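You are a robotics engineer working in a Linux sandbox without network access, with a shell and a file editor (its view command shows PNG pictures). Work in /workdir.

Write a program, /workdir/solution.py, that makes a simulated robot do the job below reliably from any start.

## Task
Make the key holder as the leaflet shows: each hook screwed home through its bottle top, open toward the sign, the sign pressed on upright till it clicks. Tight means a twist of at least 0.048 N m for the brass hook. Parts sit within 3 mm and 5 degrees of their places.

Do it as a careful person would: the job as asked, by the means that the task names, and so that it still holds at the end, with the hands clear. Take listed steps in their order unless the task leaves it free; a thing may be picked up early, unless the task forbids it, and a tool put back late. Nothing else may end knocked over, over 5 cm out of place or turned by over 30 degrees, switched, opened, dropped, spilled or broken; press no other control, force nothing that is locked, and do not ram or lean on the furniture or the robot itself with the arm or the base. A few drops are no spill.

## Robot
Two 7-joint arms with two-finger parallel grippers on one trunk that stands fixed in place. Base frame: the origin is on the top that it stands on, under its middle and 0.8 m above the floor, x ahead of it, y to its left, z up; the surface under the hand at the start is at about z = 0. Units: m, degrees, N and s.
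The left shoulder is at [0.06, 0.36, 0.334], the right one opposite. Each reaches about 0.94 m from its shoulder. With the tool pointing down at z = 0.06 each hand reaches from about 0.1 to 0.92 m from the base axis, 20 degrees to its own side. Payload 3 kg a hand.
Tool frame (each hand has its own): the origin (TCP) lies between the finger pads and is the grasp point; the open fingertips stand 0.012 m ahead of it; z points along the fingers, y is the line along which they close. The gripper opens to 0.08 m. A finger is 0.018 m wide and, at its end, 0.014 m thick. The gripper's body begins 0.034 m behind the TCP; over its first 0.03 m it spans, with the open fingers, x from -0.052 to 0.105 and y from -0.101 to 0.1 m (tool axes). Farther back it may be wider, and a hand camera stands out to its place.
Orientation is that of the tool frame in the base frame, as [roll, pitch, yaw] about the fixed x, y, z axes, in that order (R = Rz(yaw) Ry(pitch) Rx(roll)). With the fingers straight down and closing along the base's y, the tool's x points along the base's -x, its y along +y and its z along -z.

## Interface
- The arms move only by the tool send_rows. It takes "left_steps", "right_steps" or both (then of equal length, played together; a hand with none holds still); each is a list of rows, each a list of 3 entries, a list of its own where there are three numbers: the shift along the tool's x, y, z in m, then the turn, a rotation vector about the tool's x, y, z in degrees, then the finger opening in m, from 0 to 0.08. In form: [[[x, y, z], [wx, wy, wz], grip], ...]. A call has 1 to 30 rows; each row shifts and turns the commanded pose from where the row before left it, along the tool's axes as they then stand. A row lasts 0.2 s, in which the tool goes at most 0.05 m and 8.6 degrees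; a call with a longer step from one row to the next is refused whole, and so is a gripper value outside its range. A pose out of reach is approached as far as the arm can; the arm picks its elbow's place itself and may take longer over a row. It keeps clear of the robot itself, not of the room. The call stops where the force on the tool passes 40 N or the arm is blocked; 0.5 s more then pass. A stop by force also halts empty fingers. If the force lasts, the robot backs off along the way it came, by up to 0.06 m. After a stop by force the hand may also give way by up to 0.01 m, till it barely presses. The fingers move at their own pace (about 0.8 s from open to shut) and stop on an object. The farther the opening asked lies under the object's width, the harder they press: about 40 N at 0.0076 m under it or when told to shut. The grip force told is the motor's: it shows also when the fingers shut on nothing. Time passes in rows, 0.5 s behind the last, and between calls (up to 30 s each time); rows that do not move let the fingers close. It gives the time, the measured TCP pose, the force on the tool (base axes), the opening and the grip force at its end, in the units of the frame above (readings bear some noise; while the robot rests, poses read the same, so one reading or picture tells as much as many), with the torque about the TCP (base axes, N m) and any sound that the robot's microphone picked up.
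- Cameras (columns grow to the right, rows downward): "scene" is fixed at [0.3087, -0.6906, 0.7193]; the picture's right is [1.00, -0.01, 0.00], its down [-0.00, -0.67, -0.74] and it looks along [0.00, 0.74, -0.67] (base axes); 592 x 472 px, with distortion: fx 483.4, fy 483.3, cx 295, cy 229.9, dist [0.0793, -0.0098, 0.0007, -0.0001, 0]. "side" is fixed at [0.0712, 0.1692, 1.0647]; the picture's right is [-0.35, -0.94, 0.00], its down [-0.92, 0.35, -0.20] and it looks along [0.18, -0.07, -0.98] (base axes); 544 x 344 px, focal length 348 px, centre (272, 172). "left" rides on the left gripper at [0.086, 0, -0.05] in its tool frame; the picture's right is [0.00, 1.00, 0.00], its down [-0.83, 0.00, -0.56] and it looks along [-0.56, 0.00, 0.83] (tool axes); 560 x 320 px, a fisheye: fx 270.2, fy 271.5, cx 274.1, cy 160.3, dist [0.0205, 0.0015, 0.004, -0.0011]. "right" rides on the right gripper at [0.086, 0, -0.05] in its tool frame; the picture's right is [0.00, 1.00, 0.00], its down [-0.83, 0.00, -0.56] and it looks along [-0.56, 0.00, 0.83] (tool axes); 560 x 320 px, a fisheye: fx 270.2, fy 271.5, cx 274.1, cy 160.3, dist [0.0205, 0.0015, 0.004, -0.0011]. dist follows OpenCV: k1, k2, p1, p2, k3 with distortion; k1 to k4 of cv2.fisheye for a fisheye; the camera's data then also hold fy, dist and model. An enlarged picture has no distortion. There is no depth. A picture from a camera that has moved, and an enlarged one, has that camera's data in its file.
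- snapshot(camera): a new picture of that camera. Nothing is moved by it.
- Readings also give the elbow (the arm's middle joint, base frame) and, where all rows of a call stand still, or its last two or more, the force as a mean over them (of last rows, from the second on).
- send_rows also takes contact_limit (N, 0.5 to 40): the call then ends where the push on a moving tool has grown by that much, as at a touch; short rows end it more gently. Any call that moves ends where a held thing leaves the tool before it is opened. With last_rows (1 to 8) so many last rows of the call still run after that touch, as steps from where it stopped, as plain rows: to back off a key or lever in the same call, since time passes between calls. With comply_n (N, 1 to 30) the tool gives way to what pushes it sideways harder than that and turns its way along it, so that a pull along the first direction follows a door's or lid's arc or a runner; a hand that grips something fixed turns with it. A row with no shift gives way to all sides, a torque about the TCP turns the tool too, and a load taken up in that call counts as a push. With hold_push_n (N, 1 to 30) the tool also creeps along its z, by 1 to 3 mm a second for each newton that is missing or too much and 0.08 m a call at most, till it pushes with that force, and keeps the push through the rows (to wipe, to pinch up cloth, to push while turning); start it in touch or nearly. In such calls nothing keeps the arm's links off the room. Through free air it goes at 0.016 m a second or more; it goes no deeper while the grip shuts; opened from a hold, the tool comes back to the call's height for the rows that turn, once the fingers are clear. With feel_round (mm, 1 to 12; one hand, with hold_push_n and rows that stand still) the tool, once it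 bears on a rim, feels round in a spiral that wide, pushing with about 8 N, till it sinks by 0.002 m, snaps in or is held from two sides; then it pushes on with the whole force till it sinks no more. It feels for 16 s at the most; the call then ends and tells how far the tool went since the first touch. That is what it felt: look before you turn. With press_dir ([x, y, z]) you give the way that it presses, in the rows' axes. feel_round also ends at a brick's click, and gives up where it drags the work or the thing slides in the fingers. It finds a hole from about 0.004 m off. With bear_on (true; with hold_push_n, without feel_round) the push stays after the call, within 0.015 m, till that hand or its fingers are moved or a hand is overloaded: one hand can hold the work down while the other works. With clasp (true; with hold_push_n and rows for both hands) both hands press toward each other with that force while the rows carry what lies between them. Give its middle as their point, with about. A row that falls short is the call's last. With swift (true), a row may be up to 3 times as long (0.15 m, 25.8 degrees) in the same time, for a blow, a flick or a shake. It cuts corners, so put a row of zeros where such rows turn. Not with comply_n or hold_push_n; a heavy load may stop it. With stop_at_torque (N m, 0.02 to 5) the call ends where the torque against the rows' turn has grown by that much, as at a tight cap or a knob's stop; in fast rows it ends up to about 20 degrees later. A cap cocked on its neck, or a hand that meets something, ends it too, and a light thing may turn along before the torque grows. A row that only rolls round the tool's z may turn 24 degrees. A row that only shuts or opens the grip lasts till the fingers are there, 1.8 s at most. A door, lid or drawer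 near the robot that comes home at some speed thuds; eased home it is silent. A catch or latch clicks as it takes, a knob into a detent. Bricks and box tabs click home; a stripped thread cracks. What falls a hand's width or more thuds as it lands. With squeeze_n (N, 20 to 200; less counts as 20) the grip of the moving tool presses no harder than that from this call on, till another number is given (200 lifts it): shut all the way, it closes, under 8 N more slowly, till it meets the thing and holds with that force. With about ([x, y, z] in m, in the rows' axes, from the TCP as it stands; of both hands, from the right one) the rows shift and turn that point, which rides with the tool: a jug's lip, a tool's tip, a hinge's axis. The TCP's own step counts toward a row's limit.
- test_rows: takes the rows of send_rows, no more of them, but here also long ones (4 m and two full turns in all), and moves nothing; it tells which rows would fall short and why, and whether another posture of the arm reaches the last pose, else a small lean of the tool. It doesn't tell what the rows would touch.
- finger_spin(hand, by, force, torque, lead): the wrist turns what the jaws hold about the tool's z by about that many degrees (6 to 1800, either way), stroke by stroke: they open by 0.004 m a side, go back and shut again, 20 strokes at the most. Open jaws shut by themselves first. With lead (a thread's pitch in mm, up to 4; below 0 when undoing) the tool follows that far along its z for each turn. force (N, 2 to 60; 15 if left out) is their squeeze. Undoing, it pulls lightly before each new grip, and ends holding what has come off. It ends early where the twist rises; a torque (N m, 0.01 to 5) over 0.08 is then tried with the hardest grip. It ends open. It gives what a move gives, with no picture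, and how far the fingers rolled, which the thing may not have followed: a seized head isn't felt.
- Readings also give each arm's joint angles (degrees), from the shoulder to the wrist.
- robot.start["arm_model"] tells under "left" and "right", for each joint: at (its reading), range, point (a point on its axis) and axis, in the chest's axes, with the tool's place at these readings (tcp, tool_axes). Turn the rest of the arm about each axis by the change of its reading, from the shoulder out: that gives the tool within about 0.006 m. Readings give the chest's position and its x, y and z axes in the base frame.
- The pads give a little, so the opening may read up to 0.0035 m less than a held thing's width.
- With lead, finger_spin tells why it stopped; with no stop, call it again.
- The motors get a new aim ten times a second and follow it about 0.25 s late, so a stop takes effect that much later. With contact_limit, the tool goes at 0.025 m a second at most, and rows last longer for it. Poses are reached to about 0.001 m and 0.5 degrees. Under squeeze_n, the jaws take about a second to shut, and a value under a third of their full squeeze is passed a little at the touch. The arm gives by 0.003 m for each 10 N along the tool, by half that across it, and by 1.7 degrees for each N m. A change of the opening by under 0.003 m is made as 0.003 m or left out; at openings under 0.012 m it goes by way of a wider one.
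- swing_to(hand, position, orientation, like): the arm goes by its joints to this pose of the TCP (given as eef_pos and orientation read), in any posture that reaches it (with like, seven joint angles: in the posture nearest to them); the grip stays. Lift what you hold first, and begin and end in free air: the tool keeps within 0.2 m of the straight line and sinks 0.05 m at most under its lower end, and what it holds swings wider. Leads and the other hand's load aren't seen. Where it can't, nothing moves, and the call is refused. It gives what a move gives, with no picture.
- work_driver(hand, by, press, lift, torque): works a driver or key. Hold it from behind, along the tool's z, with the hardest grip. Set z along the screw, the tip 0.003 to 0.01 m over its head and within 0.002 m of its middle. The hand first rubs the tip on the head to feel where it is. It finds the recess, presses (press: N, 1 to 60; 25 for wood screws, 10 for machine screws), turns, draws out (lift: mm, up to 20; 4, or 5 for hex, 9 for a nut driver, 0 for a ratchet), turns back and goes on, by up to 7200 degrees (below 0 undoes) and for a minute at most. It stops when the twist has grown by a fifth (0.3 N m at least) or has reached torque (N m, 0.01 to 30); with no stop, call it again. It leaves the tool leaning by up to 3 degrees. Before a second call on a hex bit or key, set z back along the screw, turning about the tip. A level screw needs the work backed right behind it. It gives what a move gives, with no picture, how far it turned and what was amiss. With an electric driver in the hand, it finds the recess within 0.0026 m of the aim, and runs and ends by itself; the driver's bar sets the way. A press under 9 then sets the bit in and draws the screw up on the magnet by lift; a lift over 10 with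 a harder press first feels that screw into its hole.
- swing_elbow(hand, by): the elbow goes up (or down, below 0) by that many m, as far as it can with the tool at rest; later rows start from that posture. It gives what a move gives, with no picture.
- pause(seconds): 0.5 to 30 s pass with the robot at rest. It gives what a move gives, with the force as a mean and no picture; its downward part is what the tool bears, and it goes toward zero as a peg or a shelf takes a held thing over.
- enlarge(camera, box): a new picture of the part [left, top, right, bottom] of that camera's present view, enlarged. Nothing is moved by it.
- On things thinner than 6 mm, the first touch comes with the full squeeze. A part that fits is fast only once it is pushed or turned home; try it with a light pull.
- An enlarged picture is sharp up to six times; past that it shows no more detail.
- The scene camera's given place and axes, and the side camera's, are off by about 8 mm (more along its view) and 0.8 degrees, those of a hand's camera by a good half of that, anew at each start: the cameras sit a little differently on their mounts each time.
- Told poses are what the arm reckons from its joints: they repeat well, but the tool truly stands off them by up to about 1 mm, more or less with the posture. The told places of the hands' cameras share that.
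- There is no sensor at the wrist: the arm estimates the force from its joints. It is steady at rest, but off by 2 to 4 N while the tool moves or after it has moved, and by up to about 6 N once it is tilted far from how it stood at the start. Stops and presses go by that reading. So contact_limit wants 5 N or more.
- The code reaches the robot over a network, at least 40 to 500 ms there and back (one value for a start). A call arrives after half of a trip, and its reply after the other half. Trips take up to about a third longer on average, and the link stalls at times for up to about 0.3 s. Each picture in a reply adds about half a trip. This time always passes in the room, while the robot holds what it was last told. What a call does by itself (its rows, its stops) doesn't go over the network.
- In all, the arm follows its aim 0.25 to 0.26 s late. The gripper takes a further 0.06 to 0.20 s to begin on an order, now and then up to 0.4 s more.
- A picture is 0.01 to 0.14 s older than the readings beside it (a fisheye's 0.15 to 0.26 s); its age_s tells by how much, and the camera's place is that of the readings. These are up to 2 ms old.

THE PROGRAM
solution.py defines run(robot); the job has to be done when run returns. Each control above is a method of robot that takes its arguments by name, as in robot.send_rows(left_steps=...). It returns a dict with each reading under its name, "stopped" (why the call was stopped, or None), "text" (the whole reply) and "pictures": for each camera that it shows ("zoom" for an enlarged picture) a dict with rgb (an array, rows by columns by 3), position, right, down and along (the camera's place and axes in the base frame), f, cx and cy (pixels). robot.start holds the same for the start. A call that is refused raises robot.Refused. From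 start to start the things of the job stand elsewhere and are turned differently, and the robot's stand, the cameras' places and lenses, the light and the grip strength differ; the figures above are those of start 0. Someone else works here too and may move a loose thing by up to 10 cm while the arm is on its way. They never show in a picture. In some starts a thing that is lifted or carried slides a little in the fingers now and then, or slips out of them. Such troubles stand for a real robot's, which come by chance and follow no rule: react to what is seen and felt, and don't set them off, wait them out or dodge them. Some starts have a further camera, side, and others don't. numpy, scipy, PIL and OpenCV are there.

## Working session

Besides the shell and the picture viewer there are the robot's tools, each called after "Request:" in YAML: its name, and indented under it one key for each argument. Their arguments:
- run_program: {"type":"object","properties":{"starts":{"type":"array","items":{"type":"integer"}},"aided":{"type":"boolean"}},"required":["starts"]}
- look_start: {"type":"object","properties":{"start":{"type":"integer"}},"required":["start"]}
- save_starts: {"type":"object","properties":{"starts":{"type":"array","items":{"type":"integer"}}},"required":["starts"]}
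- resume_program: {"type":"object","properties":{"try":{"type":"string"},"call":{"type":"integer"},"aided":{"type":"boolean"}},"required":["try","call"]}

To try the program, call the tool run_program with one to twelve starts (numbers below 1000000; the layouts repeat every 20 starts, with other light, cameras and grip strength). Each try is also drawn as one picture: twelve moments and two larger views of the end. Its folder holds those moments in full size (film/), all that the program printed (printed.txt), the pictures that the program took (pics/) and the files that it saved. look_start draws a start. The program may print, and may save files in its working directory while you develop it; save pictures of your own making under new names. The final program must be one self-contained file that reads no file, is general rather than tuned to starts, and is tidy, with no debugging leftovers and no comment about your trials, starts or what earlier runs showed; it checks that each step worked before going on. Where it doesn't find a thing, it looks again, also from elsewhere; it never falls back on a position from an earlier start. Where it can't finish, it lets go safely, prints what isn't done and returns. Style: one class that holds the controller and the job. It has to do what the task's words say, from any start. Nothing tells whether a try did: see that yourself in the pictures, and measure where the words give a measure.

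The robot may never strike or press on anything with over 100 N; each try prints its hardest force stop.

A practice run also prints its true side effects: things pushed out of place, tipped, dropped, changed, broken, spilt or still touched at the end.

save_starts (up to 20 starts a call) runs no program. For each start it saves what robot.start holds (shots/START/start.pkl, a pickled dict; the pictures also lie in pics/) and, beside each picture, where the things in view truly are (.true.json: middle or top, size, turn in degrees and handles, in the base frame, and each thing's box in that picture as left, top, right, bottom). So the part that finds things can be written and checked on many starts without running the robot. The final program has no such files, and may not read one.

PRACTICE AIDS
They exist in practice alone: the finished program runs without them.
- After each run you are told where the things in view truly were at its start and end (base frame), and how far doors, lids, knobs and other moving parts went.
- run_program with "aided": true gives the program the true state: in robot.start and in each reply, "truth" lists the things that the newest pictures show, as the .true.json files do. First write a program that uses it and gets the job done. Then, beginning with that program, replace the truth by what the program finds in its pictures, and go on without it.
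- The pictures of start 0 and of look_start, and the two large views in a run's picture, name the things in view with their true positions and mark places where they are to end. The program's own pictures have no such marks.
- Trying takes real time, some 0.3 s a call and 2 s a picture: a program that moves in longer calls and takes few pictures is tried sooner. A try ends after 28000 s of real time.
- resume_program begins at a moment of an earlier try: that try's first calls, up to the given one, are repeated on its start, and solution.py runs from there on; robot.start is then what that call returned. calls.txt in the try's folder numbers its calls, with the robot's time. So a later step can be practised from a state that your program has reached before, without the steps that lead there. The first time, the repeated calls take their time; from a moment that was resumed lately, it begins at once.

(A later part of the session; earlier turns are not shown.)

```bash
cd /workdir; cat src/c_camera.py; cat dev/tools.py
```

```text
    # ---- Cameras ----

    @staticmethod
    def told_camera(picture):
        pose = np.eye(4)
        pose[:3, :3] = Rotation.from_matrix(np.c_[picture['right'], picture['down'], picture['along']]).as_matrix()
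        pose[:3, 3] = picture['position']
        return pose

    def project(self, picture, points):
        x, y, z = np.moveaxis(self.carry(np.linalg.inv(picture['eye']), points), -1, 0)
        if picture.get('model') == 'fisheye':
            aside = np.maximum(np.hypot(x, y), 1e-9)
            angle = np.arctan2(aside, z)
            scale = angle * (1 + sum(k * angle ** (2 * n + 2) for n, k in enumerate(picture['dist']))) / aside
        else:
            scale = 1 / np.maximum(z, 1e-3)
        return np.stack([picture['cx'] + picture['f'] * scale * x,
                         picture['cy'] + picture.get('fy', picture['f']) * scale * y], -1)

    @staticmethod
    def sight(picture, pixel):
        """The direction in which a pixel of an enlarged picture looks."""
        ray = picture['eye'][:3, :3] @ (pixel[0] - picture['cx'], pixel[1] - picture['cy'], picture['f'])
        return ray / np.linalg.norm(ray)

    def at_height(self, picture, pixel, height):
        eye, ray = picture['eye'][:3, 3], self.sight(picture, pixel)
        return eye + ray * (height - eye[2]) / ray[2]

    @staticmethod
    def pixels_per_metre(picture, point):
        return picture['f'] / np.linalg.norm(point - picture['eye'][:3, 3])

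    @staticmethod
    def sample(image, pixels):
        pixels = np.asarray(pixels, np.float32)
        return cv2.remap(image, pixels[..., 0], pixels[..., 1], cv2.INTER_LINEAR)

    def photo(self, points=None):
        """A picture of the working hand's camera: all its view, or the part round some points, enlarged."""
        hand = self.hand
        if points is None:
            reply = self.robot.snapshot(camera=hand)
            picture = reply['pictures'][hand]
        else:
            eye = self.measured(hand) @ self.mount[hand] @ self.mount_error[hand]
            pixels = self.project({**self.lens[hand], 'eye': eye}, points)
            limit = np.array(self.lens[hand]['rgb'].shape[1::-1]) - 1
            side = np.clip(np.ptp(pixels, axis=0).max(), 70, limit.min())
            corner = np.clip((pixels.min(0) + pixels.max(0) - side) / 2, 0, limit - side)
            reply = self.robot.enlarge(camera=hand, box=[int(edge) for edge in (*corner, *(corner + side))])
            picture = reply['pictures']['zoom']
        self.reading.update(reply)
        return {**picture, 'eye': self.told_camera(picture) @ self.mount_error[hand], 'tool': self.measured(hand)}

    def viewpoint(self, hand, target, distance, heading, lean):
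        """The pose of the tool from which its camera looks straight at a target."""
        tool = self.downward((0, 0, 0), heading, lean)
        tool[:3, 3] = target - self.carry(tool @ self.mount[hand], (0, 0, distance))
        return tool

    def plan_view(self, picture, frame, size, step):
        """What a picture shows of a frame's xy plane, true to scale, and the place of each of its cells."""
        xs, ys = (np.arange(-round(side / 2 / step), round(side / 2 / step) + 1) * step for side in size)
        places = self.carry(frame, np.stack([*np.meshgrid(xs, ys), np.zeros((len(ys), len(xs)))], -1))
        shrink = self.pixels_per_metre(picture, frame[:3, 3]) * step
        image = cv2.GaussianBlur(picture['rgb'], (0, 0), shrink / 2) if shrink > 1.5 else picture['rgb']
        return self.sample(image, self.project(picture, places)), places

    def likeness(self, rgb, tint, leniency=0.0):
        """From 0 to 1, how well each pixel has a colour."""
        hue, leeway, least = tint
        hsv = cv2.cvtColor(rgb.astype(np.float32) / 255, cv2.COLOR_RGB2HSV)
        leeway = leeway * (1 + leniency) * (0.6 + 0.8 * hsv[..., 1])
        return (np.clip(1.5 - np.abs(self.wrapped(hsv[..., 0] - hue)) / leeway, 0, 1)
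                * np.clip((hsv[..., 1] - least * (1 - leniency / 2)) / 0.15 + 0.5, 0, 1)
                * np.clip(hsv[..., 2] / 0.05 - 1, 0, 1)).astype(np.float32)

    @staticmethod
    def contrast(picture):
        """The picture in colours in which shading counts less than a change of hue."""
        lab = cv2.cvtColor(picture['rgb'].astype(np.float32) / 255, cv2.COLOR_RGB2Lab)
        return lab * np.float32((0.6, 1, 1))

    def find_hole(self, picture, point, radius, leeway, tint):
        """The pixel of a hole with the tint all round it, within leeway of where a point shows. Else None."""
        scale = self.pixels_per_metre(picture, point)
        zoom = 4 / (radius * scale)
        half = int(leeway * scale * zoom) + 10
        steps = np.arange(-half, half + 1) / zoom
        pixels = self.project(picture, point) + np.stack(np.meshgrid(steps, steps), -1)
        image = cv2.GaussianBlur(picture['rgb'], (0, 0), 0.5 / zoom) if zoom < 0.7 else picture['rgb']
        patch = self.sample(image, pixels).astype(np.float32)
        smooth = cv2.GaussianBlur(patch, (0, 0), 1.5)
        around = np.array([np.roll(smooth, np.round(shift[1::-1]).astype(int), (0, 1))
                           for shift in self.ring(8.5, count=12)])
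        brighter = np.maximum(np.linalg.norm(around, axis=3), np.linalg.norm(smooth, axis=2))
        score = np.min(np.linalg.norm(around - smooth, axis=3) / (brighter + 1), 0)
        score *= np.mean([self.likeness(shifted, tint, 1.0) for shifted in around], 0)
        row, column = np.add(np.unravel_index(score[9:-9, 9:-9].argmax(), score[9:-9, 9:-9].shape), 9)
        if score[row, column] < 0.15:
            return None
        near, rim = np.s_[row - 7:row + 8, column - 7:column + 8], np.median(around[:, row, column], 0)
        inward = smooth[row, column] - rim
        weights = np.clip(2 * (patch[near] - rim) @ inward / (inward @ inward + 1e-6) - 0.4, 1e-6, 1)[..., None]
        return (pixels[near] * weights).sum((0, 1)) / weights.sum()

    # ---- Fitting outlines to pictures ----

    @staticmethod
    def closed(corners):
        return np.stack([corners, np.roll(corners, -1, 0)], 1)

    @staticmethod
    def dotted(pieces):
        """Points along the straight pieces of an outline, with its direction at each."""
        lengths = np.linalg.norm(pieces[:, 1] - pieces[:, 0], axis=1)
        counts = np.ceil(lengths / (2 * MM)).astype(int)
        shares = np.concatenate([(np.arange(count) + 0.5) / count for count in counts])[:, None]
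        first, last = np.repeat(pieces, counts, 0).transpose(1, 0, 2)
        return first + (last - first) * shares, (last - first) / np.repeat(lengths, counts)[:, None]

    def silhouette(self, picture, pose, profile, count=48):
        """The outline, in its own frame, of a turned part with a profile of (radius, height)."""
        points = np.vstack([self.ring(radius, height, count) for radius, height in profile])
        pixels = self.project(picture, self.carry(pose, points)).astype(np.float32)
        return self.closed(points[cv2.convexHull(pixels, returnPoints=False)[:, 0]])

    def in_view(self, picture, points):
        """Which points lie inside the picture and clear of the fingers in it."""
        pixels = self.project(picture, points)
        size = picture['rgb'].shape[1::-1]
        covered = np.zeros(size[::-1], np.uint8)
        half = self.width() / 2 - MM
        for side in (1, -1):
            for solid in ((-0.0095, 0.0095, half, half + 0.017, -0.008, FINGERTIP + MM),
                          (-0.011, 0.011, half + 0.002, half + 0.028, -0.034, -0.006)):
                corners = self.project(picture, self.carry(picture['tool'], self.filled(solid, 1) * (1, side, 1)))
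                cv2.fillConvexPoly(covered, cv2.convexHull(corners.astype(np.int32)), 1)
        inside = np.clip(pixels, 3, np.subtract(size, 4))
        return np.all(inside == pixels, -1) & (covered[inside[..., 1].astype(int), inside[..., 0].astype(int)] == 0)

    def edges(self, picture, image, points, tangents, reach):
        """Across the outline at each point, the strongest edge within reach: its pixel, normal and strength."""
        pixels = self.project(picture, points)
        along = self.project(picture, points + 0.1 * MM * tangents) - pixels
        along /= np.linalg.norm(along, axis=1, keepdims=True) + 1e-9
        normals = along[:, ::-1] * (1, -1)
        offsets = np.arange(-np.ceil(2 * reach) - 2, np.ceil(2 * reach) + 3) / 2
        across = pixels[:, None] + offsets[:, None] * normals[:, None]
        profiles = np.mean([self.sample(image, across + slide * along[:, None]) for slide in (-1.5, 0, 1.5)], 0)
        slopes = np.linalg.norm(profiles[:, 2:] - profiles[:, :-2], axis=2)
        best = (slopes * (1 - 0.4 * (offsets[1:-1] / offsets[-1]) ** 2))[:, 1:-1].argmax(1) + 1
        before, peak, after = (slopes[np.arange(len(best)), best + shift] for shift in (-1, 0, 1))
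        between = np.clip((after - before) / (2 * np.maximum(2 * peak - before - after, 1e-6)), -1, 1)
        return pixels + (offsets[best + 1] + between / 2)[:, None] * normals, normals, peak

    def fit(self, picture, guess, outline, slack, reaches, start=None):
        """The pose at which a part's outline lies on the picture's edges, and the share of it that does.

        Slack tells how far the pose may be off the guess: in mm along its axes and in degrees about them.
        """
        image = cv2.GaussianBlur(self.contrast(picture), (0, 0), 0.8)
        step = self.between(guess, guess if start is None else start)
        change, slack = np.r_[step[:3, 3] / MM, self.turn_of(step)], np.array(slack, float)
        scale = self.pixels_per_metre(picture, guess[:3, 3]) * MM
        noise = max(0.12 * scale, 0.35)

        def placed(change):
            return guess @ self.pose(change[:3] * MM, change[3:])

        for reach in reaches:
            points, tangents = self.dotted(outline(placed(change)))
            seen = self.in_view(picture, self.carry(placed(change), points))
            if seen.sum() < 0.3 * len(seen):
                return guess, 0.0
            points, tangents = points[seen], tangents[seen] @ placed(change)[:3, :3].T
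            found, normals, strength = self.edges(picture, image, self.carry(placed(change), points), tangents,
                                                  reach * scale)
            trust = np.clip(strength / np.median(strength), 0, 1) * 20 / len(points)

            def misses(change):
                return np.sum((self.project(picture, self.carry(placed(change), points)) - found) * normals, 1) / noise

            for _ in range(3):
                miss = misses(change)
                slopes = np.array([(misses(change + nudge) - miss) / 0.01 for nudge in 0.01 * np.eye(6)])
                weighted = slopes * trust / (1 + (miss / max(1.5, reach * scale / noise / 3)) ** 2)
                change = change - np.linalg.solve(weighted @ slopes.T + np.diag(slack ** -2),
                                                  weighted @ miss + change / slack ** 2)
        return placed(change), np.mean((np.abs(misses(change)) < 2) & (strength > 0.7))

    def best_of(self, picture, poses, points, tangents, walls):
        """Of many poses, the one that puts most of an outline on edges; a point counts where its wall shows."""
        scale = self.pixels_per_metre(picture, poses[0, :3, 3]) * MM
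        image = cv2.GaussianBlur(self.contrast(picture), (0, 0), 0.45 * scale)
        axes = poses[:, :3, :3].transpose(0, 2, 1)
        places = points @ axes + poses[:, None, :3, 3]
        pixels = self.project(picture, places)
        along = self.project(picture, places + MM * tangents @ axes) - pixels
        along /= np.linalg.norm(along, axis=2, keepdims=True) + 1e-9
        down, right = (self.sample(slope, pixels) * scale for slope in np.gradient(image, axis=(0, 1)))
        strength = np.linalg.norm(right * along[..., 1:] - down * along[..., :1], axis=2)
        shown = np.sum((walls @ axes) * (picture['eye'][:3, 3] - places), 2) > 0
        return poses[np.argmax(np.sum(shown * strength / (strength + 6), 1) / (shown.sum(1) + 4))]

    def top_outline(self, picture, pose, sunk):
        """The outline of a top and its hole; of one that may be sunk in a seat, without its foot."""
        outer = self.silhouette(picture, pose, TOP_PROFILE)
        if sunk:
            outer = outer[outer[..., 2].min(1) > TOP_HEIGHT / 2]
        return np.vstack([outer, self.closed(self.ring(TOP_HOLE, TOP_HEIGHT, 16))])

    def fit_top(self, picture, colour, guess, leeway, tilts, slack, sunk=False):
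        """The pose of a top in an enlarged picture: first by its hole, then by its outline. None if it isn't there."""
        face = self.carry(guess, (0, 0, TOP_HEIGHT))
        hole = self.find_hole(picture, face, TOP_HOLE, leeway, TOPS[colour])
        if hole is None:
            return None
        eye, ray = picture['eye'][:3, 3], self.sight(picture, hole)
        faces = eye + np.outer(np.linalg.norm(face - eye) + np.linspace(-leeway, leeway, 9), ray)
        turns = self.filled((-tilts, tilts, -tilts, tilts, 0, 0), 6)
        turns = np.array([guess @ self.pose(turn=turn) for turn in turns if np.linalg.norm(turn) <= tilts + 4])
        poses = np.repeat(turns, len(faces), 0)
        poses[:, :3, 3] = np.tile(faces, (len(turns), 1)) - TOP_HEIGHT * poses[:, :3, 2]
        circle = self.ring(1.0, count=32)
        rims = np.vstack([self.ring(*TOP_PROFILE[2], 32), self.ring(*TOP_PROFILE[0], 32)])
        start = self.best_of(picture, poses, rims, np.tile(np.cross(UP, circle), (2, 1)),
                             np.vstack([np.tile(UP, (32, 1)), circle * (not sunk)]))
        pose, share = self.fit(picture, guess, lambda pose: self.top_outline(picture, pose, sunk), slack,
                               (1.3, 0.9, 0.6, 0.45), start)
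        return pose if share > 0.6 else None

    def fit_seat(self, picture, colour):
        """The frame of a seat's floor from an enlarged picture, or None if it doesn't show."""
        guess = self.seat(colour)
        hole = self.find_hole(picture, guess[:3, 3], PILOT_RADIUS, 0.005, TEAL)
        if hole is None:
            return None
        guess[:3, 3] = self.at_height(picture, hole, guess[2, 3])
        outline = np.vstack([self.closed(self.ring(PILOT_RADIUS, 0.0, 24)),
                             self.closed(self.ring(SEAT_RADIUS, PLAQUE[5] - SEAT_FLOOR))])
        return self.fit(picture, guess, lambda pose: outline, (1, 1, 0.5, 0.05, 0.05, 0.01), (0.5, 0.35, 0.3))[0]

    def fit_pegs(self, picture):
        """The frame in which the sign lies on the plaque, from the two pegs in a picture. None if one doesn't show."""
        guess, places = self.sign_place(), []
        for side in (1, -1):
            foot = guess @ self.pose((side * PEG_Y, 0, 0))
            view, cells = self.plan_view(picture, self.raised(foot, 0.004), (0.026, 0.026), 0.25 * MM)
            lab = self.contrast({'rgb': view})
            brown = cv2.filter2D(lab[..., 1] - np.median(lab[..., 1]), -1, self.disc(17))[26:-26, 26:-26]
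            if brown.max() < 8:
                return None
            start = foot.copy()
            start[:2, 3] = cells[26:-26, 26:-26].reshape(-1, 3)[brown.argmax(), :2]
            pose, share = self.fit(picture, start, lambda pose: self.silhouette(picture, pose, PEG_PROFILE),
                                   (2, 2, 0.05, 0.05, 0.05, 0.01), (1.2, 0.8, 0.5))
            if share < 0.35:
                return None
            places.append(pose[:3, 3])
        eye, along = picture['eye'][:3, 3], places[0] - places[1]
        stretch = 2 * PEG_Y / np.linalg.norm(along)
        if abs(stretch - 1) > 0.03:
            return None
        return self.pose(eye + (np.mean(places, 0) - eye) * stretch, np.degrees(np.arctan2(along[1], along[0])) * UP)

    @staticmethod
    def disc(radius):
        rows, columns = np.ogrid[-radius:radius + 1, -radius:radius + 1]
        inside = (np.hypot(rows, columns) <= radius).astype(np.float32)
        return inside / inside.sum()

    def drawing(self, outlines, heading, half, step):
        """Filled outlines, turned by a heading, on a square of cells about their origin."""
        canvas = np.zeros((8 * half + 4,) * 2, np.uint8)
        turned = self.pose(turn=heading * UP)[:2, :2]
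        for outline in outlines:
            cv2.fillPoly(canvas, [np.round(outline @ turned.T * 4 / step + 4 * half + 1.5).astype(np.int32)], 255)
        return cv2.resize(canvas, (2 * half + 1,) * 2, interpolation=cv2.INTER_AREA).astype(np.float32) / 255

    def sign_outline(self):
        face = self.filled(SIGN[:4] + (SIGN[5],) * 2, 1)[[0, 1, 3, 2]]
        return np.vstack([self.closed(face)] + [self.closed(np.c_[letter, np.full(len(letter), SIGN[5])])
                                                for letter in LETTERS])

    def find_word(self, picture, guess):
        """The pose, in the plane of a guess and near it, at which the sign's word shows. None if it doesn't."""
        step, best, pose = 0.5 * MM, 0.55, None
        view, cells = self.plan_view(picture, guess @ self.pose((0, 0, SIGN[5])), (0.08, 0.08), step)
        for heading in np.add.outer((0, 180), np.arange(-12, 13, 4)).ravel():
            word = self.drawing(LETTERS, heading, 50, step)[22:-22]
            match = cv2.matchTemplate(-view[..., 1].astype(np.float32), word, cv2.TM_CCOEFF_NORMED)
            row, column = np.unravel_index(match.argmax(), match.shape)
            if match.max() > best:
                best, pose = match.max(), guess @ self.pose(turn=heading * UP)
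                pose[:3, 3] = cells[row + 28, column + 50] - SIGN[5] * guess[:3, 2]
        return pose

    def fit_sign(self, picture, guesses, slack):
        """The pose of the sign: first by its word, near one of the guesses, then by all its edges. Else None."""
        outline, best, pose = self.sign_outline(), 0.6, None
        for guess in guesses:
            start = self.find_word(picture, guess) if best < 0.88 else None
            if start is not None:
                fitted, share = self.fit(picture, start, lambda pose: outline, slack, (1.5, 1.2, 1.0, 0.8, 0.6))
                if share > best:
                    best, pose = share + 0.03, fitted
        return pose

    def hook_outline(self, picture, pose):
        """The edges of a hook, in its own frame, that the wire itself doesn't hide from the camera."""
        eye = self.carry(np.linalg.inv(pose), picture['eye'][:3, 3])
        wire = np.vstack([np.linspace(first, last, int(np.linalg.norm(last - first) / (2 * MM)) + 1, endpoint=False)
                          for first, last in zip(WIRE, WIRE[1:])] + [WIRE[-1:]])
        pieces = self.closed(wire)[:-1]
        aside = np.cross(pieces[:, 1] - pieces[:, 0], pieces[:, 0] - eye)[:, None]
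        aside *= WIRE_RADIUS / (np.linalg.norm(aside, axis=2, keepdims=True) + 1e-12)
        thread = self.silhouette(picture, pose, THREAD_PROFILE, 8)
        pieces = np.vstack([pieces + aside, pieces - aside, self.silhouette(picture, pose, COLLAR_PROFILE, 24),
                            thread[thread[..., 2].min(1) < THREAD_PROFILE[0][1]]])
        rays = pieces.mean(1) - eye
        lengths = np.linalg.norm(rays, axis=1, keepdims=True)
        along = rays / lengths @ (wire - eye).T
        hidden = (along < lengths - 3 * MM) & (np.sum((wire - eye) ** 2, 1) - along ** 2 < (0.8 * WIRE_RADIUS) ** 2)
        return pieces[~hidden.any(1)]

    def fit_hook(self, picture, guess, moves, slack, sunk=False):
        """The pose of a hook: first the likeliest moves from the guess, then each by all its edges. Else None."""
        def outline(pose):
            pieces = self.hook_outline(picture, pose)
            return pieces[pieces[..., 2].min(1) > THREAD_PROFILE[0][1] + MM] if sunk else pieces

        points, tangents = self.dotted(outline(guess))
        toward = self.carry(np.linalg.inv(guess), picture['eye'][:3, 3]) - points
        poses = np.array([guess @ self.pose(move[:3] * MM, move[3:]) for move in moves])
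        starts = [self.best_of(picture, batch, points, tangents, toward) for batch in np.array_split(poses, 15)]
        pose, share = max((self.fit(picture, guess, outline, slack, (1.0, 0.8, 0.6, 0.45), start) for start in starts),
                          key=lambda fitted: fitted[1])
        return pose if share > 0.45 else None

    def brass_lines(self, name, picture, point):
        """From 0 to 1, how much each pixel round a point looks like brass wire that is no other hook's."""
        scale = self.pixels_per_metre(picture, point) * MM
        behind = cv2.medianBlur(picture['rgb'], 2 * int(6 * scale) + 1)
        thin = self.contrast(picture) - self.contrast({'rgb': behind})
        tinted = np.linalg.norm(thin, axis=2) * self.likeness(picture['rgb'], BRASS)
        lines = np.tanh(np.maximum(thin[..., 2] - 2, tinted) / 12)
        for other, pose in self.parts.items():
            if other.endswith('hook') and other != name:
                wire = self.project(picture, self.carry(pose, WIRE)).astype(np.int32)
                cv2.polylines(lines, [wire], False, 0.0, int(7 * scale))
        return lines, scale

    def trace_hook(self, name, pictures, poses, spread):
        """Breeds poses of a hook toward the one whose wire lies on brass in all pictures. Returns it and its score.

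        Spread tells how far the poses may be off, in mm.
        """
        wire = self.dotted(self.closed(np.vstack([WIRE, HOOK_TIP]))[:-1])[0][::2]
        middle, chance = wire.mean(0), np.random.default_rng(0)
        views = [(picture, *self.brass_lines(name, picture, poses[:, :3, 3].mean(0))) for picture in pictures]
        for stride in np.geomspace(spread, 0.25, 22):
            points = wire @ poses[:, :3, :3].transpose(0, 2, 1) + poses[:, None, :3, 3]
            found = [self.sample(cv2.GaussianBlur(lines, (0, 0), (0.9 + 0.35 * stride) * scale),
                                 self.project(picture, points)) for picture, lines, scale in views]
            facing = np.max([np.abs(poses[:, :3, 1] @ picture['eye'][:3, 2]) for picture in pictures], 0)
            scores = np.mean(np.sqrt(np.maximum(found, 0)), (0, 2)) * facing ** (0.03 + 0.05 * stride)
            best = poses[np.argsort(-scores)[:int(12 + 25 * stride)]]
            moves = np.tile(np.eye(4), (3000, 1, 1))
            sizes = stride * chance.uniform(0.2, 1, (3000, 1))
            moves[:, :3, :3] = Rotation.from_rotvec(3 * sizes * chance.normal(size=(3000, 3)), degrees=True).as_matrix()
            moves[:, :3, 3] = middle - moves[:, :3, :3] @ middle + sizes * MM * chance.normal(size=(3000, 3))
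            poses = np.vstack([best, best[chance.integers(len(best), size=3000)] @ moves])
        return poses[0], scores.max()

    def lying_hooks(self, name, picture):
        """Poses of a flat hook, turned every way, for each place round the board at which a picture shows brass."""
        frame = self.plaque @ self.pose((0, 0, 0.025))
        lines, scale = self.brass_lines(name, picture, frame[:3, 3])
        lines = cv2.GaussianBlur(lines, (0, 0), 1.5 * scale)
        view, cells = self.plan_view({**picture, 'rgb': lines}, frame, (0.42, 0.8), 2 * MM)
        view[~self.in_view(picture, cells) | (view < cv2.dilate(view, np.ones((3, 3))))] = 0
        places = cells.reshape(-1, 3)[np.argsort(-view.ravel())[:400]]
        turns = np.array([self.pose(turn=heading * UP) @ self.pose(turn=(side, 0, 0))
                          for heading in range(0, 360, 10) for side in (90, -90)])
        poses = np.tile(turns, (len(places), 1, 1))
        poses[:, :3, 3] = np.repeat(places, len(turns), 0) - poses[:, :3, :3] @ WIRE[-4]
        return poses

"""offline helpers: build, fake robot, drawing"""
import sys,glob,pickle,json,importlib.util,numpy as np,cv2,os
def build(dev=None,out='solution.py'):
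    t=''.join(open(f).read() for f in sorted(glob.glob('/workdir/src/[a-z]_*.py')))
    if dev is not None: t+='\n\n'+dev+'\n'+open('/workdir/dev/wrap.py').read()
    open('/workdir/'+out,'w').write(t)
def module():
    build(out='tmp/main.py'); s=importlib.util.spec_from_file_location('main','/workdir/tmp/main.py'); m=importlib.util.module_from_spec(s); s.loader.exec_module(m); return m
class Fake:
    class Refused(Exception): pass
    def __init__(s,n=0): s.start=pickle.load(open(f'/workdir/shots/{n}/start.pkl','rb'))
    def test_rows(s,**k): return {'text':'every row is in reach'}
def draw(k,pic,pose,segs,im=None,col=(255,0,255),up=1):
    if im is None: im=cv2.resize(pic['rgb'][:,:,::-1],None,fx=up,fy=up,interpolation=cv2.INTER_CUBIC)
    for a,b in segs:
        P=k.project(pic,k.carry(pose,np.linspace(a,b,max(2,int(np.linalg.norm(b-a)/0.002)))[:-1]))
        for p in (P+0.5)*up-0.5: cv2.circle(im,tuple(int(v) for v in np.round(p*16)),16,col,-1,cv2.LINE_AA,4)
    return im
def mont(ims,cols,w,out='/workdir/tmp/a.png',labels=None,flip=True):
    ims=[cv2.resize(i[::-1,::-1] if flip else i,(w,int(i.shape[0]*w/i.shape[1])),interpolation=cv2.INTER_AREA) for i in ims]
    H=max(i.shape[0] for i in ims); R=(len(ims)+cols-1)//cols; M=np.zeros((R*H,cols*w,3),np.uint8)
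    for n,i in enumerate(ims):
        if labels: cv2.putText(i,labels[n],(3,14),0,0.45,(0,0,0),3); cv2.putText(i,labels[n],(3,14),0,0.45,(255,255,255),1)
        M[n//cols*H:n//cols*H+i.shape[0],n%cols*w:n%cols*w+w]=i
    cv2.imwrite(out,M)
def load(k,f):
    d=pickle.load(open(f,'rb')); p=dict(d['pic']); p['rgb']=cv2.imdecode(p.pop('png'),1); d['pic']=p
    k.hand=d['hand']; k.reading[k.hand+'_width']=d['width']; k.plaque=d['plaque']; k.parts=dict(d['parts']); k.held=d['held']; k.done=set(d.get('done',())); return d
def show(files,cols=4,w=420):
    m=module(); k=m.KeyHolder(Fake()); ims=[];lab=[]
    for f in files:
        d=load(k,f); p=d['pic']; r=d.get('res'); im=p['rgb'][:,:,::-1].copy()
        if r is not None:
            if d['kind']=='top': im=draw(k,p,r,k.top_outline(p,r,d['args'][4] if len(d['args'])>4 else False))
            if d['kind']=='sign': im=draw(k,p,r,k.sign_outline())
            if d['kind']=='hook': im=draw(k,p,r,k.hook_outline(p,r))
            if d['kind']=='trace': im=draw(k,p,r,k.closed(np.vstack([m.WIRE,m.HOOK_TIP]))[:-1])
            if d['kind']=='seat': im=draw(k,p,r,np.vstack([k.closed(k.ring(0.016,0.004)),k.closed(k.ring(0.0019,0,16))]))
        ims.append(im); lab.append(f.split('/')[-2][4:]+' '+f.split('/')[-1][:-4])
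    mont(ims,cols,w,labels=lab)
if __name__=='__main__':
    dev=sys.argv[1] if len(sys.argv)>1 else None
    if len(sys.argv)>2:
        import base64,zlib
        dev='STATE=%r\n'%base64.b64encode(zlib.compress(open('/workdir/runs/%s/s%04d.pkl'%(sys.argv[2],int(sys.argv[3])),'rb').read())).decode()+dev
    build(dev)
```

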